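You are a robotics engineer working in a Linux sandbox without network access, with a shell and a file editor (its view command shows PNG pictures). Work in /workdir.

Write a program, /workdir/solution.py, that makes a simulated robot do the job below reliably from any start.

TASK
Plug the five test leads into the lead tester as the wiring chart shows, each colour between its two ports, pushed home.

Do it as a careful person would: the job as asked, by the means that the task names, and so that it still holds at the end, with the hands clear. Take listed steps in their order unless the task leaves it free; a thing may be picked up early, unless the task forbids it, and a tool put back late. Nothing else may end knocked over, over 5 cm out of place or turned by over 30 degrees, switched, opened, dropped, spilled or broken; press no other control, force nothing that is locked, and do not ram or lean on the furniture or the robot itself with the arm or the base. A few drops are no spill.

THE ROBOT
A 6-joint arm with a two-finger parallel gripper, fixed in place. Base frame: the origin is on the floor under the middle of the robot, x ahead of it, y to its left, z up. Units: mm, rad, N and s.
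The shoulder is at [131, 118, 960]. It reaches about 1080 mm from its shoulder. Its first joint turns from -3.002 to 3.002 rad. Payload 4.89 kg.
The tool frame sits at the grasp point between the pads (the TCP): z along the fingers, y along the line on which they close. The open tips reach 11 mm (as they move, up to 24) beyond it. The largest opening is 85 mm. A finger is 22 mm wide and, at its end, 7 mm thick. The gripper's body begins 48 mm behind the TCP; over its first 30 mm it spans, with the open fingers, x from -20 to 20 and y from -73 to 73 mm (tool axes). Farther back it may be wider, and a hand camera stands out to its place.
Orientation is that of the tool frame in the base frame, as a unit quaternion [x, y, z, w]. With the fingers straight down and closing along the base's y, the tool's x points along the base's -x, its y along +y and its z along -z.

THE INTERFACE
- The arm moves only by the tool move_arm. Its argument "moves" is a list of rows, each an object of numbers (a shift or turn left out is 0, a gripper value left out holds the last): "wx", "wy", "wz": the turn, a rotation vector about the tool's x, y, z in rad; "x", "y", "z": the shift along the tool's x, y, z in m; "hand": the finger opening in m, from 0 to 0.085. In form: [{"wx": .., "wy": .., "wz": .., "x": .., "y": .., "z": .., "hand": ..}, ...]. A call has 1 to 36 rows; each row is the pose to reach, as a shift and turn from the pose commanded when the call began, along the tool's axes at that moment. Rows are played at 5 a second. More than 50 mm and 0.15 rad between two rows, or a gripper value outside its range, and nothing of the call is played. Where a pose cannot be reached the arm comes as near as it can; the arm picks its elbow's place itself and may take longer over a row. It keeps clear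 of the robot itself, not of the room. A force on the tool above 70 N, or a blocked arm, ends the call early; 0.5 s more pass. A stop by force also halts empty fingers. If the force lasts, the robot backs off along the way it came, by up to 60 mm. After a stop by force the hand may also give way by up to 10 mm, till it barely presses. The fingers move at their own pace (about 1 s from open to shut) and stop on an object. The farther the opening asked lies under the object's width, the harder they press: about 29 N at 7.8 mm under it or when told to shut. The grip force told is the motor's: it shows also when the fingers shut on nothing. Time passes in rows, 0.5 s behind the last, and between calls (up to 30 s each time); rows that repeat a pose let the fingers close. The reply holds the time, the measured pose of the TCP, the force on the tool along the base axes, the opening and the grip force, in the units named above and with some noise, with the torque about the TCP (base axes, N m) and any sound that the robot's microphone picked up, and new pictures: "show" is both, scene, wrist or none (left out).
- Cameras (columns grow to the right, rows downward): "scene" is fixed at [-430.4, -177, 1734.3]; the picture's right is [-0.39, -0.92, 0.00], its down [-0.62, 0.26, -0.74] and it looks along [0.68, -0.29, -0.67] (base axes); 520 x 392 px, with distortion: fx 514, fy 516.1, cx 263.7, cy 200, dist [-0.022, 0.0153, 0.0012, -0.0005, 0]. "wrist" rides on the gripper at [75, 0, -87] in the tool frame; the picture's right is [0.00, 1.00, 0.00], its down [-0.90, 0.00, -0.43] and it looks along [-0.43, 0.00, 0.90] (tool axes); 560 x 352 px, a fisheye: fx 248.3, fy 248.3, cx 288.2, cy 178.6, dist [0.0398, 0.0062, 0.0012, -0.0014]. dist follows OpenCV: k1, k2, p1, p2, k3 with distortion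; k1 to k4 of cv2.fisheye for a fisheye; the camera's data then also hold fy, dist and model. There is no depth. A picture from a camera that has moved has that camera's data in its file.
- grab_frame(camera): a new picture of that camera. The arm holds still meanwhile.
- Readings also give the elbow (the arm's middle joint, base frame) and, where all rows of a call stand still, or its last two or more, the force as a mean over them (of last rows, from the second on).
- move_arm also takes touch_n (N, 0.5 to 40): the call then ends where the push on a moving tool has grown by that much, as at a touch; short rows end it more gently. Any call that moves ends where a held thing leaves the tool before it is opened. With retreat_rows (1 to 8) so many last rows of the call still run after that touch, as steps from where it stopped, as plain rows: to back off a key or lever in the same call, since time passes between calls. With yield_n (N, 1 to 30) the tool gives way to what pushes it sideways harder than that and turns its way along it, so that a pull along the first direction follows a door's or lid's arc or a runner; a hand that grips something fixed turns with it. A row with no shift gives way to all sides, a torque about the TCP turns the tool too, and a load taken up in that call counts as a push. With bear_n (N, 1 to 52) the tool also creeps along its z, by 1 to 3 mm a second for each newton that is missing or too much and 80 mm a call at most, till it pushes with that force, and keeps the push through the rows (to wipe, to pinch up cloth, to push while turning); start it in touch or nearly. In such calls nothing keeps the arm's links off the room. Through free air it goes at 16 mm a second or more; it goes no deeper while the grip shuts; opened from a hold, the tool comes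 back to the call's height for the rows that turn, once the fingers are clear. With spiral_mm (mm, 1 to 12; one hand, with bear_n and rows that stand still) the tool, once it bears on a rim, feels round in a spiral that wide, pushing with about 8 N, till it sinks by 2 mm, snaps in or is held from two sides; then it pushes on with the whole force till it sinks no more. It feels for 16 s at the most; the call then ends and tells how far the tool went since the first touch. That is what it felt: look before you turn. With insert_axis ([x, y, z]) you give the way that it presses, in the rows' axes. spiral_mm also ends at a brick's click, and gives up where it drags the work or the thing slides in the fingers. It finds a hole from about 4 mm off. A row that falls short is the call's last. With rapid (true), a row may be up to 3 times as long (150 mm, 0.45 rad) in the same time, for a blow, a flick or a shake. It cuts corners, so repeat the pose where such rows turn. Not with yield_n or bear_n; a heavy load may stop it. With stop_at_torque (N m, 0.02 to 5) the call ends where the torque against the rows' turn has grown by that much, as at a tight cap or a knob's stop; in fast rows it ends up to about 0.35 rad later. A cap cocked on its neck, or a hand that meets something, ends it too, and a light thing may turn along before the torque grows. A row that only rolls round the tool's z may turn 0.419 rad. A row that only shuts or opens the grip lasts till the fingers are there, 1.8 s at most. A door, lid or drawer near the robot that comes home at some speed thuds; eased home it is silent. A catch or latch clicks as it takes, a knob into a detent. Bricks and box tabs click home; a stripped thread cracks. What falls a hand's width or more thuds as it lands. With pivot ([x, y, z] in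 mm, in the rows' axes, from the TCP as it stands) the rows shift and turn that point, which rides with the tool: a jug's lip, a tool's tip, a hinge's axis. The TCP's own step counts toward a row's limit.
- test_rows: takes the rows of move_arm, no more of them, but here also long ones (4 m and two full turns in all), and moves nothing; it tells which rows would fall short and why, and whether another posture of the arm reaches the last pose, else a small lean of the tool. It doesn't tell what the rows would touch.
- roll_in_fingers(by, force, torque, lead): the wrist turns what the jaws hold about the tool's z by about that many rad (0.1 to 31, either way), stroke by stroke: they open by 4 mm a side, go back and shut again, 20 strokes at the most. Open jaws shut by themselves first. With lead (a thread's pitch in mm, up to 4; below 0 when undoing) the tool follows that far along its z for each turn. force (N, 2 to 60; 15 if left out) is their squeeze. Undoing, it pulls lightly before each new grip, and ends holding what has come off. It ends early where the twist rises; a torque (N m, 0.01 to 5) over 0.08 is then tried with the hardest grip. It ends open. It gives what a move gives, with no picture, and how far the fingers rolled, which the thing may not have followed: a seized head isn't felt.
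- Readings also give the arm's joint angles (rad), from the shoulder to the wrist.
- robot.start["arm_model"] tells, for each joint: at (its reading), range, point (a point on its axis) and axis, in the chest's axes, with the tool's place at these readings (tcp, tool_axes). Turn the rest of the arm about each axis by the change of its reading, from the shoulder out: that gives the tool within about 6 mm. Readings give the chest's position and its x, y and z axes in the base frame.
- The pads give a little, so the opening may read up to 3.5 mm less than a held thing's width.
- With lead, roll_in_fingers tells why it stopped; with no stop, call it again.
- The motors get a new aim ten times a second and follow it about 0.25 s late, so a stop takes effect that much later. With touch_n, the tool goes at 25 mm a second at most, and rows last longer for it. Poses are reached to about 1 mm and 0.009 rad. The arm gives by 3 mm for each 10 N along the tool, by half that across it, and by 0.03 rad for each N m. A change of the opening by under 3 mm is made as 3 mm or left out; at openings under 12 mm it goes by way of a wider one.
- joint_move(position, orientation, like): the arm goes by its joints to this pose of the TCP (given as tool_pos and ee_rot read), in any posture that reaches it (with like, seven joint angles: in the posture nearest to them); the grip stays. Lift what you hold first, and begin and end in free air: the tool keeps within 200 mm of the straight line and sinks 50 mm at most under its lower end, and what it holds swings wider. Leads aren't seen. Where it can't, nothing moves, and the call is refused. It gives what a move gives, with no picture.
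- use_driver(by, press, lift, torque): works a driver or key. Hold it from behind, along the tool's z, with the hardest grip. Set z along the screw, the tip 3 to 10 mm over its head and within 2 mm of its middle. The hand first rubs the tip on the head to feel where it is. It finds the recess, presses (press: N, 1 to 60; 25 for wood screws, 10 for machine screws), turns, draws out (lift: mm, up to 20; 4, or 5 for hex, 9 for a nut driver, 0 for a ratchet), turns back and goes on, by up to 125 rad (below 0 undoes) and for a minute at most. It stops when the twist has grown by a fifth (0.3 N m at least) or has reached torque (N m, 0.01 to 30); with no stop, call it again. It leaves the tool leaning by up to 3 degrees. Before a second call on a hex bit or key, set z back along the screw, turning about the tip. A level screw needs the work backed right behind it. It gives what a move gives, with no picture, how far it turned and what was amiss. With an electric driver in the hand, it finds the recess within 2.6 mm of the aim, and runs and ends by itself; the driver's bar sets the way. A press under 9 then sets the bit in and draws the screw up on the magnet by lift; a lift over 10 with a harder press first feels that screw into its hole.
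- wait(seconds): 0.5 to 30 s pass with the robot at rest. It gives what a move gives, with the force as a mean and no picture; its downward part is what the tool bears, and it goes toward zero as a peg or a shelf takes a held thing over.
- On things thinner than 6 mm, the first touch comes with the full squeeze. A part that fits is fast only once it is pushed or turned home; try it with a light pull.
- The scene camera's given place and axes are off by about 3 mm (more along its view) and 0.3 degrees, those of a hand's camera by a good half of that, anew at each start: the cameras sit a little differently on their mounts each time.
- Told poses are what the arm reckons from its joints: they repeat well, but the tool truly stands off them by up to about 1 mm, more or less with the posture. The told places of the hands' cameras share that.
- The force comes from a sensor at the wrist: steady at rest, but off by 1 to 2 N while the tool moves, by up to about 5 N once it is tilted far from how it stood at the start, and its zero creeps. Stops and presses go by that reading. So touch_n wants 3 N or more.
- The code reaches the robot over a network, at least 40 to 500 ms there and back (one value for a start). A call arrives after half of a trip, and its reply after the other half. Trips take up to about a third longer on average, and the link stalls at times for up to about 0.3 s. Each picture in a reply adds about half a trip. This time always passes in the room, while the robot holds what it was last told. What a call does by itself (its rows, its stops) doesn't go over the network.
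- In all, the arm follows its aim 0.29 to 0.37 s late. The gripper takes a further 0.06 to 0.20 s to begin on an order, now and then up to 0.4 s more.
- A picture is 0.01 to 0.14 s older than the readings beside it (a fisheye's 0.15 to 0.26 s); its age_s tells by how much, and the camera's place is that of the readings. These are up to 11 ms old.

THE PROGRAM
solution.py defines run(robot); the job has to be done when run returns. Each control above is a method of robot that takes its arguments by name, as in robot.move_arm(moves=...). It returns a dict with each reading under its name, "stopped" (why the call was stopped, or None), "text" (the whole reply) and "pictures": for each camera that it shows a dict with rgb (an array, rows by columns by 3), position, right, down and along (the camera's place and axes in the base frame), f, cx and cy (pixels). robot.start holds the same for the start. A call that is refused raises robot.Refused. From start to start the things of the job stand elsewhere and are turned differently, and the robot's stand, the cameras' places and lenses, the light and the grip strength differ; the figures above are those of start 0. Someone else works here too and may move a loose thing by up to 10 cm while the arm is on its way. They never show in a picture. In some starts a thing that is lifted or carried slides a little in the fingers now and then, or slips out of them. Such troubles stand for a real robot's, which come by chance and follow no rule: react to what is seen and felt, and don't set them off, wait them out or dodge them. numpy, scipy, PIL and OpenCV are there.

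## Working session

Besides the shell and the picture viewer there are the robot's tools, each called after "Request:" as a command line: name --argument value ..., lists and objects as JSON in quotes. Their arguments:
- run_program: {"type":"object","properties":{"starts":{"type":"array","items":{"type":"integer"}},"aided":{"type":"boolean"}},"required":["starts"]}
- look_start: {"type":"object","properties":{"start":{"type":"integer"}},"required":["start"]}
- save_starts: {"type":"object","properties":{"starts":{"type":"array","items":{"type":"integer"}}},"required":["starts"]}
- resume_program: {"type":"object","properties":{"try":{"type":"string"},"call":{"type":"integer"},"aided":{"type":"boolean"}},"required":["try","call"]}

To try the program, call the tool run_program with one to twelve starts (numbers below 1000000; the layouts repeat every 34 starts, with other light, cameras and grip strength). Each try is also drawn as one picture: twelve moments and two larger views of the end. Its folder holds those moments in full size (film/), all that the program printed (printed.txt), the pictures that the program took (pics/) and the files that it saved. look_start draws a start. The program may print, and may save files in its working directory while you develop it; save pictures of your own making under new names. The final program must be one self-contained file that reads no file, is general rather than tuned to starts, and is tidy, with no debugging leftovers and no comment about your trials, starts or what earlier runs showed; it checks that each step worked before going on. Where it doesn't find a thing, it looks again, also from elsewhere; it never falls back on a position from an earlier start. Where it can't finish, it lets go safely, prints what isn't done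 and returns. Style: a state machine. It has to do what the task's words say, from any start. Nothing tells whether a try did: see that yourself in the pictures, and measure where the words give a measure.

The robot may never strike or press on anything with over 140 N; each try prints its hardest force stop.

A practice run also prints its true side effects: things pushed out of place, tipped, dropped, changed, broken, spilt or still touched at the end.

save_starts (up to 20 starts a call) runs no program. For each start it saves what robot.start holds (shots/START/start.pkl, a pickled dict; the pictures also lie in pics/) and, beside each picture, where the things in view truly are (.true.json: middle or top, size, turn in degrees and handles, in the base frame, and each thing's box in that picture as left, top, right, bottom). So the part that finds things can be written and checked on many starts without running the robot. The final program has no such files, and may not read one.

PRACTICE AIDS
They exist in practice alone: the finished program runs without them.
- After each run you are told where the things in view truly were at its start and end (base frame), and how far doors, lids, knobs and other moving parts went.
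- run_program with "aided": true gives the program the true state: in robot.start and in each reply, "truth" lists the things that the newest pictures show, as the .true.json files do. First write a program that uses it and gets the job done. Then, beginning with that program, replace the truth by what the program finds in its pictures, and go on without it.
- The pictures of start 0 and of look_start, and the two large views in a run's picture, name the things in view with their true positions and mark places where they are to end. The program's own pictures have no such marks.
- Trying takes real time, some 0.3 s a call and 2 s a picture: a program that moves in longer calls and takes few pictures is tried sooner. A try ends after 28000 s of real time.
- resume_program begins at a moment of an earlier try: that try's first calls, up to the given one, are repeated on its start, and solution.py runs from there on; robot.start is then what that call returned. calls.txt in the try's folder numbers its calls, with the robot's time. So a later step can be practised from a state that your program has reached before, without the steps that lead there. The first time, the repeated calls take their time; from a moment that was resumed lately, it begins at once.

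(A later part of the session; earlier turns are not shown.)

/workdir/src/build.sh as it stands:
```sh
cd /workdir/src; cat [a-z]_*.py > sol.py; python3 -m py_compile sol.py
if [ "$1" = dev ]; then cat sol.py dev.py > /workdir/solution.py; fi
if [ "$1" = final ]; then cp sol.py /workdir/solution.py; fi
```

```bash
cd /workdir; cat src/d_plugs.py src/e_plan.py
```

```text
# ---------------------------------------------------------------- plugs

def plug_edges():
    """Points on the edges of a plug's three boxes, with the two faces that meet there."""
    rows = []
    for part, (middle, half) in enumerate((NOSE, BODY, COLLAR)):
        for first, second, length in ((0, 1, 2), (1, 2, 0), (2, 0, 1)):
            count = 2 * max(1, round(half[length] / 3.5))
            for a, b, place in itertools.product((-1, 1), (-1, 1), (np.arange(count) + 0.5) / count * 2 - 1):
                one, other, along = np.eye(3)[[first, second, length]] * [[a], [b], [place]]
                rows.append(((one + other + along) * half + [middle, 0, 0], one, other, part))
    return tuple(np.array(column) for column in zip(*rows))


PLUG_EDGES = plug_edges()


def ray_span(points, eye, box, grow):
    """Where the lines from points (0) to the eye (1) enter and leave a box."""
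    ray = eye - points + 1e-9
    ends = (np.multiply.outer((-1, 1), np.add(box[1], grow))[:, None] + [box[0], 0, 0] - points) / ray
    return ends.min(0).max(1), ends.max(0).min(1)


def plug_outline(colour, with_nose=True, light="white"):
    points, one, other, part = PLUG_EDGES
    along = np.cross(one, other)
    channels = np.where(part == 2, colour, light)

    def outline(eye, up):
        sight = eye - points
        sight /= np.linalg.norm(sight, axis=1, keepdims=True)
        facing = np.stack([(sight * one).sum(1), (sight * other).sum(1)])
        sign = (facing[0] > 0) * 1.0 - (facing[1] > 0)
        lighter = (one - other) @ up
        crease = (facing.min(0) > 0.25) & (part == 1) & (np.abs(lighter) > 0.5)
        sign[crease] = np.sign(lighter[crease])
        for index, box in enumerate((NOSE, BODY, COLLAR)):
            if index == 0 and not with_nose:
                sign[part == 0] = 0
                continue
            enter, leave = ray_span(points, eye, box, 0.3)
            crossed = (part != index) & (enter < leave)
            white_on_white = (part < 2) & (index < 2)
            sign[crossed & (white_on_white | (leave > 0.008))] = 0
        keep = sign != 0
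        return points[keep], along[keep] * sign[keep, None], channels[keep]

    return outline


@dataclass
class Plug:
    colour: str
    pose: Pose
    quality: float

    @property
    def roll(self):
        """How far it is rolled off its wide side, within a quarter turn either way."""
        return (np.arctan2(self.pose.R[2, 1], self.pose.R[2, 2]) + np.pi / 2) % np.pi - np.pi / 2


def upright(pose):
    """A plug looks and fits the same upside down."""
    return pose if pose.R[2, 2] >= 0 else pose.stepped(np.array([0, 0, 0, np.pi, 0, 0]))


def colour_mask(view, colour):
    low, high = (0.38, 0.55) if colour == "black" else (0.12, 0.35)
    return np.clip((view.channels[colour] - low) / (high - low), 0, 1)


def plug_patterns(step, headings):
    """What a plug looks like from above at each heading: its white part, and its collar."""
    span = np.arange(-27, 27.1, step)
    x, y, _ = np.stack([grid(span, span, [0]).reshape(-1, 3) @ turn(z=heading) for heading in headings]).T
    body = ((abs(x - 1) < 10) & (abs(y) < 6.5)) | ((abs(x + 13) < 4) & (abs(y) < 4))
    around = (abs(x + 5) < 20) & (abs(y) < 15) & ((abs(y) > 11) | (x < -21))
    collar = (abs(x - 16) < 2.5) & (abs(y) < 5.5)
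    body, around, collar = (np.float32(part / part.sum(0)) for part in (body, around, collar))
    return len(span), body - 0.6 * around, collar - 1.3 * around


def plug_guesses(view, colours, most=3):
    """Places where the view shows a white body next to a collar, as (score, colour, pose on the table)."""
    step, headings = 1.5, np.radians(np.arange(0, 360, 10))
    size, body, collar = plug_patterns(step, headings)
    plane = grid(np.arange(-50, 480, step), np.arange(-480, 480, step), [TABLE + 6])[:, :, 0]
    pixels, seen = view.project(plane)
    seen[seen] = view.clear_of_hand(plane[seen])
    white = sample(np.clip((view.channels["white"] - 1.05) / 0.3, 0, 1), pixels) * np.float32(seen)
    likely = (cv2.blur(white, (7, 7)) > 0.45) & (cv2.blur(white, (size, size)) < 0.65)

    def response(image, pattern, where):
        windows = np.lib.stride_tricks.sliding_window_view(np.pad(image, size // 2), (size, size))
        return np.maximum(windows[where].reshape(-1, size * size) @ pattern, 0)

    guesses = []
    for colour in colours:
        mask = sample(colour_mask(view, colour), pixels) * np.float32(seen)
        where = likely & (cv2.dilate(cv2.blur(mask, (3, 3)), disc(25)) > 0.4)
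        scores, places = response(white, body, where) * response(mask, collar, where), plane[where]
        for _ in range(most):
            if not scores.size or scores.max() < 0.14:
                break
            place, heading = np.unravel_index(scores.argmax(), scores.shape)
            guesses.append((scores.max(), colour, Pose(places[place], turn(z=headings[heading]))))
            scores[np.linalg.norm(places - places[place], axis=1) < 11] = 0
    return guesses


def fit_plug(views, colour, starts, reaches=(4, 3, 2.5, 2, 1.5, 1.5)):
    """The best fit of a plug from several starting poses; None if the views don't show one."""
    outline = plug_outline(colour)
    spread = (6, 6, 6, 0.3, 0.15, 0.3)
    rough = sorted((fit_shape(views, outline, start, spread, reaches[:3]) for start in starts),
                   key=lambda fit: -fit.quality)
    best = max((fit_shape(views, outline, fit.pose, spread, reaches[2:]) for fit in rough[:3]),
               key=lambda fit: fit.quality)
    return Plug(colour, upright(best.pose), best.quality)


def starts_along_ray(view, pose):
    """A guess on the table, also raised towards the camera and rolled."""
    ray = view.camera.p - pose.p
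    raised = [pose.shifted(ray * height / ray[2]) for height in (0, 10, 22, 35)]
    rolled = [raised[0].shifted(ray * 2 / ray[2]).stepped(np.array([0, 0, 0, roll, 0, 0]))
              for roll in (-0.75, 0.75, np.pi / 2)]
    return raised + rolled


def find_plugs(views, wanted, seated):
    """The loose plugs in the views: at most wanted[colour] of each colour, none of them in a seated pose."""
    colours = [colour for colour in COLOURS if wanted[colour]]
    guesses = sorted(((*guess, view) for view in views for guess in plug_guesses(view, colours)),
                     key=lambda guess: -guess[0])
    known, fitted = list(seated), []
    for _, colour, pose, view in guesses:
        spot = view.project(pose.p)[0]
        if any(plug.colour == colour and np.linalg.norm(view.project(plug.pose.p)[0] - spot) < 7 for plug in known):
            continue
        fitted.append(fit_plug(views, colour, starts_along_ray(view, pose)))
        if fitted[-1].quality > 0.55:
            known.append(fitted[-1])
    plugs = []
    for plug in sorted(fitted, key=lambda plug: -plug.quality):
        x, _, z = plug.pose.p
        if (plug.quality > 0.36 and x > 4 and z > TABLE - 10
                and sum(other.colour == plug.colour for other in plugs) < wanted[plug.colour]
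                and all(np.linalg.norm(other.pose.p - plug.pose.p) > 10 for other in plugs + list(seated))):
            plugs.append(plug)
    return plugs


def home_pose(port):
    return Pose((HOME, PORT_Y[port], 0))


def fit_seated(views, colour, port):
    """The plug of this colour as it sits in this port."""
    home, outline = home_pose(port), plug_outline(colour, with_nose=False)
    fit = max((fit_shape(views, outline, home.shifted([out, 0, 0]), (4, 1, 0.5, 0.02, 0.04, 0.03),
                         (3, 2, 1.5, 1.5)) for out in (0, 5)), key=lambda fit: fit.quality)
    return Plug(colour, fit.pose, fit.quality)


def fit_held(view, colour, expected, spread):
    """The plug between the fingers, seen against the tester's dark strip; it may have slid or tipped."""
    bare = View(view.picture, view.frame)
    outline = plug_outline(colour, light="warm")
    starts = [expected.stepped(np.array([shift * min(spread[0], 4), 0, shift * min(spread[2], 4), 0, tip, 0]))
              for shift in (0, -1, 1, -2.2, 2.2) for tip in (0, -0.2, 0.2)]
    fit = max((fit_shape([bare], outline, start, spread, (5, 4, 3, 2, 1.5, 1.2, 1.2), expected) for start in starts),
              key=lambda fit: fit.quality)
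    return Plug(colour, fit.pose, fit.quality)


def foreign_cord_on(view, plug):
    """Whether another lead's colour shows on the plug's white part."""
    pixels, _ = view.project(plug.pose.apply(grid(np.arange(-17, 11.), np.arange(-4, 4.1), [5])))
    return any((sample(view.channels[colour], pixels) > 0.3).mean() > 0.06
               for colour in COLOURS if colour not in (plug.colour, "black"))


# ---------------------------------------------------------------- planning a grasp

def cord_bits(view):
    """One bit for each lead whose cord may show in a pixel."""
    channels = view.channels
    masks = {colour: channels[colour] > np.maximum(0.2, 0.42 * channels["grey"]) for colour in COLOURS[:4]}
    # A black cord is a thin dark line; a plug's shadow is told from it by being joined to the plug.
    dark = channels["black"]
    things = cv2.dilate(np.uint8(np.any([channels["white"] > 1.15, *masks.values()], axis=0)), disc(5))
    ground = np.where(things, np.float32(0.4), np.minimum(1 - dark, 1))
    thin = cv2.morphologyEx(ground, cv2.MORPH_BLACKHAT, disc(11))
    masks["black"] = ((thin > 0.18) & (dark > 0.22) & (things == 0)) | (dark > 0.56)
    return sum(np.uint8(masks[colour]) << bit for bit, colour in enumerate(COLOURS))


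def find_cords(views, low, high, step):
    """{colour: points} along the cords over this part of the table, where all views agree on them."""
    heights = np.arange(TABLE - 4, TABLE + 70, step)
    cells = grid(np.arange(max(low[0], 6), high[0], step), np.arange(low[1], high[1], step), heights)
    points = cells.reshape(-1, 3)
    bits, votes = np.full(len(points), 31, np.uint8), np.zeros(len(points), int)
    for view in views:
        alive = np.flatnonzero(bits)
        pixels, seen = view.project(points[alive])
        seen[seen] = view.clear_of_hand(points[alive[seen]])
        column, row = np.rint(pixels[seen]).astype(int).T
        bits[alive[seen]] &= cord_bits(view)[row, column]
        votes[alive[seen]] += 1
    bits = (bits * (votes >= 2)).reshape(cells.shape[:3])
    cords = {}
    for bit, colour in enumerate(COLOURS):
        inside = (bits >> bit) & 1
        where = inside.any(2)
        height = inside[where] @ heights / inside[where].sum(1)
        cords[colour] = np.column_stack([cells[where][:, 0, :2], np.maximum(height, TABLE + 2)])
    return cords


def plug_points(pose):
    return pose.apply(np.vstack([grid(np.linspace(middle - half[0], middle + half[0], count),
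                                      np.linspace(-half[1], half[1], 4), (-half[2], half[2])).reshape(-1, 3)
                                 for (middle, half), count in ((NOSE, 3), (BODY, 6), (COLLAR, 2))]))


def tester_points():
    length = np.arange(-TESTER_HALF_LENGTH, TESTER_HALF_LENGTH + 1, 4)
    return np.vstack([grid([0], length, np.linspace(TABLE, LID, 9)).reshape(-1, 3),
                      grid(np.linspace(-TESTER_DEPTH, -6, 7), length, [LID]).reshape(-1, 3)])


def overlap(points, opening, grow):
    """How deep points, in the tool's frame, lie in the way of a gripper grown by a margin."""
    x, y, z = points.T
    out = np.abs(y) - opening / 2
    across = hand_underside(np.where(out < -grow, 0, opening / 2 + np.maximum(out - grow, 0)), opening)
    along = np.interp(np.abs(x) - grow, (11, 11.5, 15, 15.5, 21, 21.5, 48, 49),
                      (30, -10, -10, -45, -45, -78, -78, -999))
    camera = np.where((x > 40) & (x < 105) & (np.abs(y) < 35), -60, -999)
    return np.maximum(np.minimum(across, along), camera) - z


@dataclass
class Grasp:
    tool: Pose
    opening: float
    entry: np.ndarray
    direct: bool
    on_cord: bool
    cost: float


class GraspPlanner:
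    """Weighs ways to take one plug among the tester, the other plugs and the cords."""

    def __init__(self, arm, plug, loose, seated, cords):
        self.arm, self.plug = arm, plug
        self.on_side = abs(plug.roll) > 0.7
        self.tilt = plug.roll - self.on_side * np.copysign(np.pi / 2, plug.roll)
        others = [other for other in loose if other is not plug]
        self.solid = self.near(np.vstack([tester_points()] + [plug_points(other.pose) for other in seated]), 150)
        self.loose = self.near(np.vstack([np.zeros((0, 3))] + [plug_points(other.pose) for other in others]), 90)
        self.own = plug_points(plug.pose)

        cords = {colour: self.near(points, 90) for colour, points in cords.items()}
        for other in loose + seated:
            points = cords[other.colour]
            x, y, z = other.pose.local(points).T
            cords[other.colour] = points[(abs(x - 14) > 8) | (abs(y) > 14) | (abs(z) > 16)]
        x, y, z = plug.pose.local(cords[plug.colour]).T
        attached = (x > 5) & (abs(y) < 9 + 0.2 * (x - 5)) & (abs(z) < 12)
        self.own_cord = cords[plug.colour][attached & (x > 21)]
        cords[plug.colour] = cords[plug.colour][~attached]
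        self.cords = np.vstack(list(cords.values()))

    def near(self, points, radius):
        return points[np.hypot(*(points - self.plug.pose.p)[:, :2].T) < radius]

    def options(self, direct):
        """Every combination of choices, cheapest first; each choice comes with what it costs."""
        choices = {
            "behind": {7.5: 0, 5.5: 0.5, 10.5: 0.4, 13: 1.3},
            "lean": {0.22: 0, 0.35: 0.15, 0.5: 0.8},
            "yaw": {0: 0, -0.16: 0.6, 0.16: 0.6},
            "roll": {0: 0},
            "opening": {27: 0, 23: 0.2, 20: 0.5, 36: 0.7},
            "aside": {0: 0, -3: 0.3, 3: 0.3},
            "clearance": {2.0: 0, 4.0: 0.7},
            "slide": {0: 0, 16: 1.8, -16: 1.8, 28: 2.2, -28: 2.2},
        }
        if not direct:
            choices.update({
                "behind": {4: 0, -4: 0.3, 13: 0.3, -12: 0.8, 34: 1.5, 46: 1.8},
                "lean": {0.22: 0, 0.5: 0.2, -0.1: 0.3},
                "yaw": {0: 0, -0.4: 0.7, 0.4: 0.7},
                "roll": {0: 0, -0.25: 0.8, 0.25: 0.8},
                "opening": {27: 0, 21: 0.3, 13: 0.5, 38: 0.5},
                "aside": {0: 0},
                "slide": {0: 0, 20: 1.8, -20: 1.8},
            })
        return sorted((sum(cost for _, cost in combination), [value for value, _ in combination])
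                      for combination in itertools.product(*(choice.items() for choice in choices.values())))

    def tool_pose(self, behind, lean, yaw, roll, opening, aside, clearance):
        pose = self.plug.pose
        point = pose.apply([behind, 0, 0])
        beside = self.own_cord[np.abs(pose.local(self.own_cord)[:, 0] - behind) < 6]
        if behind > 25:
            point = beside.mean(0) if len(beside) else point
            clearance -= 1.5
        rise = np.arcsin(pose.R[2, 0])
        lean = np.clip(lean - rise, -0.25, 0.52)
        axes = hand_axes(pose.heading + yaw, lean, roll + np.clip(self.tilt / 2, -0.12, 0.12))
        corner = np.abs(axes[2, :2]) @ [PAD, opening / 2 + 7.5]
        beyond = min((point[2] - TABLE - clearance - corner) / -axes[2, 2], 7.0)
        return Pose(point + axes @ [0, aside, beyond - FINGER_TIP], axes), beyond

    def crowding(self, tool, opening):
        """What it costs to come straight down to this pose: (hitting plugs or tester, meeting cords)."""
        solid, loose, own, own_cord, cords = (tool.local(points) for points in
                                              (self.solid, self.loose, self.own, self.own_cord, self.cords))

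        def between(points):
            return (np.abs(points) < [PAD + 1, opening / 2, np.inf]).all(1) & (points[:, 2] < FINGER_TIP + 1.5)

        def hits(points, grow, depth=0.5):
            return overlap(points, opening, grow) > depth

        def share(flags):
            return min(flags.sum() / 6, 1)

        if hits(solid, 3, -2).any() or between(solid).any():
            return np.inf, 0
        plugs = np.vstack([loose, own])
        hard = 8 * hits(plugs, 0.5).any() + hits(plugs, 2).any() + 0.4 * hits(plugs, 3.5).any() + 8 * between(loose).any()
        every = np.vstack([cords, own_cord])
        finger = np.abs(every[:, 1]) < opening / 2 + 12
        soft = (2.5 * share(hits(every, 0, -2) & finger) + 0.6 * share(hits(every, 2.5, -3) & finger)
                + 0.7 * share(hits(every, 0, 8)) + 6 * share(between(cords)))
        return hard, soft

    def plan(self, port, failed=(), limit=np.inf, most=None):
        """The cheapest grasp under the limit: one that can go straight to the port, or with no port any."""
        direct, best = port is not None, None
        for cost, (behind, lean, yaw, roll, opening, aside, clearance, slide) in self.options(direct)[:most]:
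            if cost >= limit:
                break
            tool, beyond = self.tool_pose(behind, lean, yaw, roll, opening, aside, clearance)
            entry = turn(z=self.plug.pose.heading) @ [slide, 0, 0]
            slack = min(self.arm.slack(tool), self.arm.slack(tool.shifted(entry - 50 * tool.R[:, 2])))
            if direct:
                held = held_pose(tool, self.plug.pose)
                if not can_go_home(held, 1.5):
                    continue
                slack = min(slack, self.arm.slack((home_pose(port) @ held.inverse()).shifted([-10, 0, 0])))
            cost += np.interp(slack, (5, 6, 30), (99, 2, 0)) + np.interp(beyond, (-3, -2.5, 1), (99, 3, 0))
            cost += sum(4 * np.exp(-np.linalg.norm(tool.step_to(old.tool) / [6, 6, 6, 0.3, 0.3, 0.3])
                                   - np.linalg.norm(entry - old.entry) / 15) for old in failed)
            if cost >= limit:
                continue
            hard, soft = self.crowding(tool, opening)
            if slide and cost + hard < limit:
                first_hard, first_soft = self.crowding(tool.shifted(entry), opening)
                hard, soft = max(hard, first_hard), first_soft + 0.2 * soft
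            cost += hard + soft * (1 if direct else 0.7)
            if cost < limit:
                limit, best = cost, Grasp(tool, opening, entry, direct, behind > 25, cost)
        return best


def held_pose(tool, plug):
    """The plug's pose in the tool's frame once the pads have centred and squared it."""
    inside = tool.inverse() @ plug
    lean = np.arctan2(-inside.R[2, 0], inside.R[0, 0])
    return Pose(inside.p * [1, 0, 1], hand_axes(0, lean).T)


def can_go_home(held, margin):
    """Whether the gripper stays off the tester with a plug, held like this, pushed home."""
    tool = Pose((HOME, 0, 0)) @ held.inverse()
    corners = tool.apply([(-PAD, 0, FINGER_TIP), (-15, 0, -10), (-15, 0, -40)])
    return corners[:, 0].min() > margin and 0.1 < np.arcsin(-tool.R[2, 0]) < 0.62


def free_spot(plug, loose, seated, cords):
    """A place on the table, near the plug but not where it is, with room to take it again."""
    spots = grid(np.arange(65, 215, 8.), np.arange(-215, 236, 8.), [0])[..., :2].reshape(-1, 2)
    things = [points for colour, points in cords.items() if colour != plug.colour]
    things += [plug_points(other.pose) for other in loose + seated if other is not plug]
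    tree = cKDTree(np.vstack(things + [[(0, 0, 0)]])[:, :2])
    room = np.min([tree.query(spots + [ahead, 0])[0] for ahead in (-10, 5, 20)], axis=0)
    way = np.linalg.norm(spots - plug.pose.p[:2], axis=1)
    merit = np.minimum(room, 34) - 0.08 * way - 0.5 * np.maximum(35 - way, 0)
    for mate in seated:
        if mate.colour == plug.colour:
            merit -= np.maximum(np.linalg.norm(spots - mate.pose.p[:2], axis=1) - 290, 0)
    return np.r_[spots[merit.argmax()], TABLE + 6]
```

```bash
cd /workdir; cat src/f_arm.py src/g_job.py
```

```text
# ---------------------------------------------------------------- the arm

class Arm:
    """Moves the tool through poses given in a frame of choice, and keeps track of its aim."""

    def __init__(self, robot):
        self.robot = robot
        self.frame = Pose()
        self.reply = robot.start
        self.heard = ""
        self.aim = self.measured
        self.aim_readings = 1

        model = robot.start["arm_model"]
        points, axes = np.array(model["point"]), np.array(model["axis"])
        in_plane = points - np.outer(points @ axes[1], axes[1])
        self.shoulder = points[0] + robot.start["chest position"]
        self.side_offset = (points[6] - points[0]) @ axes[1]
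        self.wrist_offset = (points[6] - points[5]) @ axes[5]
        self.hand_length = (model["tcp"] - points[5]) @ axes[6]
        self.length = np.linalg.norm(np.diff(in_plane[[1, 3, 4]], axis=0), axis=1).sum()
        self.roll_range = model["range"][6]

    @property
    def measured(self):
        return Pose(self.reply["tool_pos"], Rotation.from_quat(self.reply["ee_rot"]).as_matrix())

    @property
    def pose(self):
        return self.frame.inverse() @ self.measured

    @property
    def width(self):
        return self.reply["gripper_width"]

    @property
    def force(self):
        return np.array(self.reply.get("mean force", self.reply["force"])) @ self.frame.R

    def slack(self, pose):
        """How much farther the arm could stretch than this pose needs."""
        tool = self.frame @ pose
        wrist = tool.apply([0, 0, -self.hand_length]) - self.shoulder
        swing = np.arctan2(wrist[1], wrist[0]) - np.arctan2(self.side_offset, np.hypot(*wrist[:2]))
        side = turn(z=swing)[:, 1]
        link = np.cross(side, tool.R[:, 2])
        end = wrist - self.side_offset * side - self.wrist_offset * link / np.linalg.norm(link)
        return self.length - np.linalg.norm(end)

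    def path(self, poses, pace):
        """Steps from the aim through the poses, turning the way that the last joint allows."""
        steps, here, roll = [], self.aim, self.reply["joint angles"][6]
        for pose in poses:
            step = here.step_to(self.frame @ pose)
            if abs(step[5]) > 1.5 and not self.roll_range[0] < roll + step[5] < self.roll_range[1]:
                step[3:] *= 1 - 2 * np.pi / np.linalg.norm(step[3:])
            count = int(max(np.linalg.norm(step[:3]) / pace, np.linalg.norm(step[3:]) / 0.13)) + 1
            steps += [here.stepped(step * (k + 1) / count) for k in range(count)]
            here, roll = steps[-1], roll + step[5]
        return steps

    def move(self, *poses, hand=None, pace=40.0, hold=0, show="none", **stops):
        """Goes through the poses; False if something ended the move early."""
        steps = self.path(poses, pace) or [self.aim]
        steps += steps[-1:] * hold
        self.heard = ""
        while steps:
            part, steps = steps[:22], steps[22:]
            rows = [dict(zip(("x", "y", "z", "wx", "wy", "wz"),
                             (self.aim.step_to(step) / [1e3, 1e3, 1e3, 1, 1, 1]).tolist())) for step in part]
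            if hand is not None:
                rows[0]["hand"] = hand / 1e3
            self.reply = self.robot.move_arm(moves=rows, show="none" if steps else show, **stops)
            self.heard += " ".join(line for line in self.reply["text"].split("\n") if line.startswith("heard"))
            if self.reply["stopped"] or "out of reach" in self.reply["text"]:
                self.aim, self.aim_readings = self.measured, 0
                return False
            self.aim = part[-1]
        if hold and np.linalg.norm(self.force) < 4:
            self.aim_readings = min(self.aim_readings + 1, 4)
            self.aim = self.aim.stepped(self.aim.step_to(self.measured) / self.aim_readings)
        return True

    def look(self, *poses, **options):
        """Goes through the poses and takes a picture with the hand's camera."""
        if not self.move(*poses, hold=2, show="wrist", **options):
            self.move(hold=1, show="wrist")
        return View(self.reply["pictures"]["wrist"], self.frame, self.measured, self.width)

    def in_reach(self, pose, target):
        """The pose, swung about the target towards the robot as far as it takes to reach it."""
        towards = (self.frame.local(self.shoulder) - pose.p) * [1, 1, 0]
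        axis = np.cross([0, 0, 1], towards) / np.linalg.norm(towards)
        for angle in np.arange(0, 0.8, 0.05):
            swing = turn(*(axis * angle))
            swung = Pose(target + swing @ (pose.p - target), swing @ pose.R)
            swung.p[2] = max(swung.p[2], pose.p[2] + 40 * angle)
            if self.slack(swung) > 20:
                break
        return swung


# ---------------------------------------------------------------- the job

class Job:
    """A state machine: each state is a method that returns the next one, or None at the end."""

    ROUNDS = 45
    PUSHES = 4

    def __init__(self, robot):
        self.robot = robot
        self.arm = Arm(robot)
        self.wiring = None
        self.filled = {}
        self.rounds = 0
        self.failed_grasps = {colour: [] for colour in COLOURS}
        self.setbacks = Counter()
        self.rolls = Counter()
        self.loose, self.cords = [], {}
        self.plug = self.port = self.grasp = self.held = None
        self.unsure = False
        self.pushes = 0
        self.face = Pose()
        self.checked = False

    def run(self):
        state = self.find_tester
        while state:
            state = state()

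    # ---- finding things

    def find_tester(self):
        picture = self.robot.start["pictures"]["scene"]
        tried = []
        for _ in range(4):
            guesses = tester_guesses(View(picture), (300, 0), 1150, (720, 770, 820, 870, 920),
                                     np.radians(np.arange(0, 360, 3)))
            guess = next(pose for _, pose in guesses
                         if all(np.linalg.norm(pose.step_to(old) / [80, 80, 200, 1, 1, 0.3]) > 1 for old in tried))
            tried.append(guess)
            if self.confirm_tester(guess):
                return self.read_wiring
            self.arm.frame = Pose()
            self.arm.move(Pose(self.robot.start["tool_pos"], Rotation.from_quat(self.robot.start["ee_rot"]).as_matrix()))
            picture = self.robot.grab_frame(camera="scene")["pictures"]["scene"]
        print("Not done: the tester was not found.")
        return None

    def confirm_tester(self, guess):
        """Looks at the guessed place from afar, then from near; makes the tester's frame the arm's."""
        arm = self.arm
        arm.frame = guess
        far = Pose((230, 0, 240), hand_axes(lean=0.7))
        if arm.slack(far) < 10:
            return False
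        view = arm.look(far.shifted([0, 0, max(arm.pose.p[2] - 260, 0)]), far, hand=85)
        score, rough = tester_guesses(view, (0, 0), 360, LID + np.arange(-70, 71, 10), np.radians(np.arange(-10, 11, 2)))[0]
        fit = fit_tester([view], rough, 10, (5, 5, 4, 3, 2, 1.5, 1.5))
        if score < 0.45 or fit.quality < 0.45:
            return False
        arm.frame = arm.frame @ fit.pose
        fit = fit_tester([arm.look(Pose((60, 0, 110), hand_axes(lean=0.25)))], Pose(), 5, (5, 4, 3, 2, 1.5, 1.5))
        if fit.quality < 0.45:
            return False
        arm.frame = arm.frame @ Pose(fit.pose.p, turn(z=fit.pose.heading))
        return True

    def read_wiring(self):
        for x, y, z, lean in ((-40, 0, 270, 0.55), (-20, 50, 260, 0.7), (-20, -50, 260, 0.7),
                              (60, 0, 280, 0.75), (-70, 0, 280, 0.4), (150, 0, 240, 0.85)):
            pose = self.arm.in_reach(Pose((x, y, z), hand_axes(lean=lean)), np.array([-215, 0, 93]))
            self.wiring = read_chart(self.arm.look(Pose((max(x, 40), y, z), pose.R), pose))
            if self.wiring:
                print("Wiring:", ", ".join(f"{colour} {PORT_NAMES[a]}-{PORT_NAMES[b]}"
                                           for colour, (a, b) in self.wiring.items()))
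                return self.survey
        print("Not done: the wiring chart could not be read.")
        return None

    def look_from(self, places, target_ahead=True):
        """Views from these (x, y, z, lean), beginning at the end that is nearer."""
        if abs(self.arm.pose.p[1] - places[0][1]) > abs(self.arm.pose.p[1] - places[-1][1]):
            places = places[::-1]
        views = []
        for x, y, z, lean in places:
            target = np.array([x - lean * (z - TABLE), y, TABLE])
            views.append(self.arm.look(self.arm.in_reach(Pose((x, y, z), hand_axes(lean=lean)), target), hand=85))
        return views

    @property
    def seated(self):
        return [Plug(colour, home_pose(port), 1.0) for port, colour in self.filled.items()]

    def open_ports(self, colour):
        return [port for port in self.wiring[colour] if port not in self.filled]

    def survey(self):
        """Checks the filled ports, finds the loose plugs and picks the next one."""
        self.rounds += 1
        if self.rounds > self.ROUNDS:
            return self.finish
        shift = 25 * (self.rounds % 3 - 1)
        views = self.look_from([(85, shift - 135, 150, -0.05), (175, shift, 160, 0.1), (85, shift + 150, 150, -0.05)])
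        for port, colour in list(self.filled.items()):
            if not is_home(fit_seated(views, colour, port), 2.5):
                self.check_port(port)
        if len(self.filled) == len(PORT_Y):
            return self.check_all
        wanted = {colour: len(self.open_ports(colour)) for colour in COLOURS}
        self.loose = find_plugs(views, wanted, self.seated)
        for places in ([(250, -140, 150, -0.1), (300, 0, 160, 0), (250, 140, 150, -0.1)],
                       [(70, -300, 130, 0), (170, -260, 130, 0.1)], [(70, 290, 130, 0), (170, 250, 130, 0.1)]):
            if not self.loose:
                views = self.look_from(places)
                self.loose = find_plugs(views, wanted, self.seated)
        if not self.loose:
            self.rounds += 5
            return self.survey
        self.cords = find_cords(views, (0, -320), (300, 320), 3.0)
        self.plug = min(self.loose, key=self.effort)
        self.port = self.port_for(self.plug)
        return self.inspect

    def port_for(self, plug):
        """Of a lead's two plugs, the one on the digits' side goes to the digit."""
        ports = self.open_ports(plug.colour)
        mates = [other.pose.p[1] for other in self.loose if other.colour == plug.colour and other is not plug]
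        return ports[0] if plug.pose.p[1] < (mates[0] if mates else 0) else ports[-1]

    def effort(self, plug):
        """Lower for a plug that is free to take, soon to be covered, and whose port covers no other."""
        port = self.port_for(plug)
        planner = GraspPlanner(self.arm, plug, self.loose, self.seated, self.cords)
        grasp = planner.plan(port, limit=6, most=150)
        covered = sum(np.interp(other.pose.p[0], (50, 110), (2.5, 0)) * (abs(other.pose.p[1] - PORT_Y[port]) < 32)
                      for other in self.loose if other is not plug)
        first_end = len(self.open_ports(plug.colour)) == 2
        return ((grasp.cost if grasp else 6) + covered + 0.008 * plug.pose.p[0]
                + first_end * 0.008 * abs(plug.pose.p[1] - PORT_Y[port])
                + 1.5 * self.setbacks[plug.colour] + 8 * max(0.6 - plug.quality, 0))

    def inspect(self):
        """Looks closely at the chosen plug and plans how to take it."""
        x, y, z = self.plug.pose.p
        low = max(z + 85, 55)
        views = self.look_from([(max(x + 15, 55), y - 55, low, 0.2), (x - 55, y, LID + 45, 0),
                                (max(x + 15, 55), y + 55, low, 0.2)])
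        colour = self.plug.colour
        plug = fit_plug(views, colour, [self.plug.pose] + starts_along_ray(views[1], self.plug.pose)[4:]
                        + [Pose((x, y, TABLE + 6), turn(z=self.plug.pose.heading))])
        if plug.quality < 0.42:
            return self.set_back(f"the {colour} plug is not where it was seen")
        self.loose = [plug] + [self.looked_at_again(views, other) for other in self.loose if other is not self.plug]
        self.plug = plug
        planner = GraspPlanner(self.arm, plug, self.loose, self.seated,
                               find_cords(views, plug.pose.p - 75, plug.pose.p + 75, 2.0))
        failed = self.failed_grasps[colour]
        fit_to_plug = not planner.on_side and abs(plug.pose.heading) < 2.2
        self.grasp = planner.plan(self.port, failed, limit=6.5) if fit_to_plug else None
        if not self.grasp or self.grasp.cost > 4:
            self.grasp = planner.plan(None, failed, limit=self.grasp.cost - 3 if self.grasp else 25) or self.grasp
        return self.take if self.grasp else self.set_back(f"no way to take the {colour} plug")

    def looked_at_again(self, views, plug):
        if np.linalg.norm(plug.pose.p - self.plug.pose.p) > 80:
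            return plug
        again = fit_plug(views, plug.colour, [plug.pose])
        return again if again.quality > 0.45 else plug

    def set_back(self, why):
        print("Trying again:", why)
        self.setbacks[self.plug.colour] += 1
        return self.survey

    # ---- moving a plug

    def take(self):
        arm, grasp = self.arm, self.grasp
        first = grasp.tool.shifted(grasp.entry)
        above = first.shifted(-50 * first.R[:, 2])
        high = arm.in_reach(above.shifted([0, 0, max(LID + 40 - above.p[2], 0)]), first.p)
        arm.move(high, above, hand=grasp.opening, hold=2)
        if not arm.move(first, touch_n=6, pace=8) and np.linalg.norm(arm.pose.p - first.p) < 3.5:
            raised = [0, 0, arm.pose.p[2] + 0.7 - first.p[2]]
            first, grasp.tool = first.shifted(raised), grasp.tool.shifted(raised)
            arm.move(first)
        if np.linalg.norm(arm.pose.p - first.p) < 3.5 and grasp.entry.any():
            arm.move(grasp.tool, touch_n=8, pace=5)
        if np.linalg.norm(arm.pose.p - grasp.tool.p) > 3.5:
            return self.give_up_grasp("the fingers met something on their way down")
        arm.move(hand=0, hold=1)
        if arm.width < 1.5 or (arm.width < 8 and not grasp.on_cord and grasp.direct):
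            return self.give_up_grasp("the fingers shut on no plug")
        self.held = held_pose(arm.pose, self.plug.pose)
        self.unsure = abs(self.plug.roll) > 0.2 or grasp.entry.any()
        self.pushes = 0
        if not self.lift():
            return self.drop
        return self.carry if grasp.direct and 14 < arm.width < 16 else self.park

    def give_up_grasp(self, why):
        self.failed_grasps[self.plug.colour].append(self.grasp)
        self.let_go(self.grasp.opening)
        return self.set_back(why)

    def lift(self):
        """Raises the plug off the table, first drawing it out from under the row of ports."""
        tool = self.arm.pose
        x, y, z = self.plug.pose.p
        under_port = z > TABLE + 25 or any(abs(y - PORT_Y[port]) < 28 for port in self.filled)
        out = tool.shifted([max(55 - x, 0) * under_port, 0, 3 * (z < TABLE + 25)])
        return self.arm.move(out, out.shifted(-28 * tool.R[:, 2]), touch_n=14, pace=10)

    def tool_for(self, plug_pose):
        return plug_pose @ self.held.inverse()

    def carry(self):
        """Takes the plug over the other leads to a place before its port."""
        arm = self.arm
        here = (arm.pose @ self.held).p
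        y = PORT_Y[self.port]
        height = np.interp(abs(y - here[1]), (60, 250), (35, 70))
        axes = turn(z=(arm.pose @ self.held).heading)
        way = [Pose((max(here[0], 60), here[1], height), axes), Pose((70, y, height))]
        if not arm.move(*(arm.in_reach(self.tool_for(pose), pose.p) for pose in way), touch_n=8, pace=20):
            return self.lost_or_caught
        return self.align

    def lost_or_caught(self):
        return self.drop if self.arm.width < 8 else self.park

    def align(self):
        """Measures the held plug and the port in one picture, with the plug just beside the port."""
        arm, colour = self.arm, self.plug.colour
        side = 1 if self.port in (0, 5) or (self.port not in (4, 9) and self.port + 1 not in self.filled) else -1
        y = PORT_Y[self.port] + 11 * side
        spread = np.array([4, 2, 0.6, 0.02, 0.1, 0.02])
        if self.unsure:
            arm.move(self.tool_for(Pose((NOSE_TIP + 14, y + 3 * side, 4))), pace=20, hold=1)
            if arm.move(self.tool_for(Pose((NOSE_TIP - 14, y + 3 * side, 4))), touch_n=4, pace=1.5):
                return self.lost_or_caught
            gap = self.face.local((arm.pose @ self.held).apply([-NOSE_TIP, 0, 0]))[0]
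            self.held = self.held.stepped(np.array([-gap, 0, 0, 0, 0, 0]))
            spread = np.array([0.3, 2, 8, 0.02, 0.3, 0.02])
        eye = self.held.local([75, 0, -87]) - [-NOSE_TIP, 0, 3.6]
        view = arm.look(self.tool_for(Pose((NOSE_TIP + 20, y, 20 * eye[2] / eye[0] - 1))), pace=20)
        if not 14 < arm.width < 16:
            return self.lost_or_caught
        face = fit_tester([view], Pose(), 2, (4, 3, 2, 1.5, 1.5))
        self.face = face.pose if face.support > 15 else Pose()
        expected = arm.pose @ self.held
        plug = fit_held(view, colour, expected, spread)
        moved = expected.step_to(plug.pose)
        self.held = arm.pose.inverse() @ plug.pose
        if not self.unsure and (plug.quality < 0.35 or abs(moved[0]) > 3 or abs(moved[4]) > 0.12):
            self.unsure = True
            return self.align
        if plug.quality < 0.25 or foreign_cord_on(view, plug) or not can_go_home(self.held, 0):
            return self.park
        return self.push

    def depth(self):
        """How far the held plug's nose is in the port."""
        return -self.face.local((self.arm.pose @ self.held).apply([-NOSE_TIP, 0, 0]))[0]

    def at_port(self, depth, y=0.0, z=0.0, tip=0.0):
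        """The tool's pose with the nose this deep in the port, shifted and tipped about the nose's end."""
        end = Pose((-depth, PORT_Y[self.port] + y, z), turn(y=tip))
        return self.tool_for(self.face @ end @ Pose((NOSE_TIP, 0, 0)))

    def push(self):
        arm = self.arm
        self.pushes += 1
        miss = (0, 0, 1.2, -1.2)[self.pushes - 1]
        arm.move(self.at_port(-12, z=miss), self.at_port(-4, z=miss), pace=10, hold=2)
        arm.move(self.at_port(19, z=miss), touch_n=20, pace=1.5)
        snapped = "snap" in arm.heard
        if not snapped and arm.width > 8 and self.depth() > 1:
            snapped = self.work_in()
        if arm.width < 8:
            return self.drop
        if snapped:
            return self.release
        arm.move(self.at_port(-15), pace=5, hold=1)
        self.unsure = True
        return self.align if self.pushes < self.PUSHES else self.park

    def work_in(self):
        """Rocks a plug that has stuck part way, under a steady push; True once it snaps home."""
        for tip, y, z in ((0, 0, 0), (0.07, 0, 0), (-0.07, 0, 0), (0, 0, 1.5), (0, 0, -1.5), (0, 1.5, 0), (0, -1.5, 0)):
            self.arm.move(self.at_port(min(self.depth(), 8) + 9, y, z, tip), pace=2, hold=1)
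            if "snap" in self.arm.heard:
                self.arm.move(self.at_port(15), pace=2, hold=1)
                return True
        return False

    def release(self):
        arm = self.arm
        arm.move(self.at_port(self.depth()), pace=3, hold=1)
        self.let_go(25)
        self.filled[self.port] = self.plug.colour
        self.failed_grasps[self.plug.colour].clear()
        self.setbacks[self.plug.colour] = 0
        print(f"The {self.plug.colour} plug is in port {PORT_NAMES[self.port]}.")
        return self.survey

    def let_go(self, opening):
        """Opens the fingers and draws them straight back, then up above the tester."""
        arm = self.arm
        arm.move(hand=opening, hold=1)
        back = arm.pose.shifted(-50 * arm.pose.R[:, 2])
        high = back.shifted([0, 0, max(LID + 45 - back.p[2], 0)])
        arm.move(back, pace=15)
        arm.move(arm.in_reach(high, arm.pose.apply([0, 0, 70])))

    def park(self):
        """Lays the plug down where there is room, nose to the tester and on its wide side."""
        arm, colour = self.arm, self.plug.colour
        spot = free_spot(self.plug, self.loose, self.seated, self.cords)
        roll = 0.0
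        if 10.5 < arm.width < 13.5:
            roll = (-1) ** self.rolls[colour] * self.roll_direction() * 1.0
            self.rolls[colour] += 1
        tool = self.tool_for(Pose(spot, turn(x=roll)))
        outline = [(x, side * y, z) for x in (-PAD, PAD) for side in (-1, 1)
                   for y, z in ((22, FINGER_TIP), (47, -17), (72, -60))]
        tool.p[2] += max(TABLE + 4 - tool.apply(outline)[:, 2].min(), 1)
        level = self.tool_for(Pose(spot + [0, 0, 45]))
        up = arm.pose.shifted([max(50 - arm.pose.p[0], 0), 0, max(level.p[2] - arm.pose.p[2], 0)])
        if arm.move(up, level, tool.shifted([0, 0, 22]), touch_n=12, pace=20):
            arm.move(tool, touch_n=5, pace=6)
        self.let_go(27)
        self.failed_grasps[colour].append(self.grasp)
        return self.set_back(f"the {colour} plug was laid down to be taken afresh")

    def roll_direction(self):
        return 1 if self.plug.pose.p[1] < 0 else -1

    def drop(self):
        self.let_go(27)
        return self.set_back(f"the {self.plug.colour} plug got away")

    # ---- checking

    def check_port(self, port):
        """Looks closely at a filled port, and counts it empty unless its plug is seen home."""
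        y = PORT_Y[port]
        views = self.look_from([(25, y - 50, 90, 0.1), (-25, y, 95, 0), (25, y + 50, 90, 0.1)])
        if not is_home(fit_seated(views, self.filled[port], port), 1.5):
            print(f"The plug in port {PORT_NAMES[port]} is not home.")
            del self.filled[port]

    def check_all(self):
        views = self.look_from([(10, y, 95, 0.1) for y in (-170, -60, 60, 170)])
        for port, colour in list(self.filled.items()):
            if not is_home(fit_seated(views, colour, port), 1.2):
                self.check_port(port)
        return self.finish if len(self.filled) == len(PORT_Y) else self.survey

    def finish(self):
        self.arm.move(Pose((130, 0, 200), hand_axes(lean=0.2)))
        missing = [f"{colour} to {PORT_NAMES[port]}" for colour in COLOURS for port in self.open_ports(colour)]
        print("Not done: " + ", ".join(missing) if missing else "All five leads are plugged in.")
        return None


def is_home(plug, tolerance):
    return plug.quality > 0.33 and plug.pose.p[0] < HOME + tolerance


def run(robot):
    Job(robot).run()
```

```bash
cd /workdir; cat src/dev.py build.sh tmp/data.py
```

```text
# ======== development harness (not part of the final file)
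import pickle as _pk, time as _time, sys as _sys
np.set_printoptions(suppress=True, precision=2, linewidth=200)
_LOG = []
def _log(*a):
    _LOG.append(' '.join(str(x) for x in a))
    with open('log.txt', 'a') as f: f.write(_LOG[-1] + '\n')
_print = print
def print(*a):
    _log('>>', *a)
    if not str(a[0]).startswith(('The ', 'Wiring')) or 'not home' in str(a[0]): _print(*a)
def _d(p):
    return f'{p.p.round(1)} h{np.degrees(p.heading):.0f} p{np.degrees(np.arcsin(p.R[2,0])):.1f} r{np.degrees(np.arctan2(p.R[2,1],p.R[2,2])):.0f}'
class _Spy:
    def __init__(s, r): s.r = r; s.start = r.start; s.n = 0; s.k = 0; s.job = None; s.Refused = r.Refused; s.truth = []
    def __getattr__(s, name):
        def call(**kw):
            r = getattr(s.r, name)(**kw); s.n += 1
            F = s.job.arm.frame; pic = ''
            if r.get('pictures'):
                s.k += 1; pic = f'PIC {s.k}'; s.truth = r.get('truth', [])
                q = {k: v for k, v in r.items() if k != 'pictures'}; q['frame'] = (F.p, F.R)
                q['pictures'] = {c: {k: v for k, v in p.items() if k != 'rgb'} for c, p in r['pictures'].items()}
                with open('pics.pkl', 'ab') as f: _pk.dump((s.k, q), f)
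            if 'tool_pos' in r:
                extra = [l[:60] for l in r['text'].split('\n') if l.startswith(('heard', 'out of'))]
                _log(f'   #{s.n} t{r["t"]}', F.local(r['tool_pos']).round(1), 'F', (np.array(r.get('mean force', r['force'])) @ F.R).round(1), 'w', r['gripper_width'], r['gripper_force'], pic, *extra, (r['stopped'] or '')[:70])
            return r
        return call
def _wrap(name, fmt):
    f = globals()[name]
    def g(*a, **k):
        r = f(*a, **k); _log('     ', name, fmt(r, *a)); return r
    globals()[name] = g
_wrap('fit_held', lambda r, v, c, e, s: f'q{r.quality:.2f} moved {e.step_to(r.pose)*[1,1,1,57,57,57]}')
_wrap('fit_tester', lambda r, *a: f'q{r.quality:.2f} n{r.support:.0f} {Pose().step_to(r.pose)*[1,1,1,57,57,57]}')
_wrap('fit_seated', lambda r, v, c, p: f'{PORT_NAMES[p]} q{r.quality:.2f} {r.pose.p-home_pose(p).p}')
def run(robot):
    spy = _Spy(robot); job = Job(spy); spy.job = job
    state = job.find_tester; count = Counter(); t0 = _time.process_time()
    while state:
        name = state.__name__; t = _time.process_time(); count[name] += 1
        _log(f'== {name} (call {spy.n})')
        state = state()
        if name == 'survey':
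            for p in job.loose: _log('      loose', p.colour, f'q{p.quality:.2f}', _d(p.pose), '<<' + PORT_NAMES[job.port] if p is job.plug else '')
        if name == 'inspect' and job.grasp:
            g = job.grasp
            _log('      plug', job.plug.colour, f'q{job.plug.quality:.2f}', _d(job.plug.pose), f'| cost {g.cost:.1f} direct {g.direct} cord {g.on_cord} open {g.opening} entry {g.entry.round()} tool', job.plug.pose.local(g.tool.p).round(1), _d(Pose(g.tool.p, g.tool.R @ np.diag([1., -1, -1]))))
        if name in ('align', 'push', 'take') and job.held is not None:
            m = job.arm.pose @ job.held
            tr = [(job.arm.frame.local(x['centre']), x['tilt'] - 90) for x in spy.truth if x['name'].endswith('plug')]
            tr = min(tr, key=lambda x: np.linalg.norm(x[0] - m.p)) if tr and name == 'align' else None
            _log('      held', _d(job.held @ Pose(R=np.diag([1., -1, -1]))), f'depth {job.depth():.1f}', f'truth-est {tr[0]-m.p} pitch {-tr[1]} est {np.degrees(np.arcsin(m.R[2,0])):.1f}' if tr else '')
        if _time.process_time() - t > 4: _log(f'      cpu {_time.process_time()-t:.1f}')
    _print('STATES', dict(count), f'pics {spy.k} cpu {_time.process_time()-t0:.0f}')
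import sys; sys.path.insert(0,'/workdir/src')
from sol import *
import sol
import pickle,time,json,glob,os
np.set_printoptions(suppress=True,precision=2,linewidth=160)
def rep(run,i): return pickle.load(open(f'/workdir/runs/{run}/r{i}.pkl','rb'))
def mkview(r,frame=Pose()):
    return View(r['pictures']['wrist'],frame,Pose(r['tool_pos'],Rotation.from_quat(r['ee_rot']).as_matrix()),r['gripper_width'])
def save(n,im): cv2.imwrite('/workdir/tmp/'+n+'.png',im[:,:,::-1] if im.ndim==3 else im)
def draw(view,items,scale=3,im=None):
    if im is None: im=cv2.resize(view.picture['rgb'],None,fx=scale,fy=scale,interpolation=cv2.INTER_CUBIC)
    for pts,col in items:
        uv,seen=view.project(pts)
        for u,v in (uv[seen]+0.5)*scale-0.5: cv2.circle(im,(int(u*16),int(v*16)),18,col,-1,cv2.LINE_AA,4)
    return imcat: build.sh: No such file or directory
```

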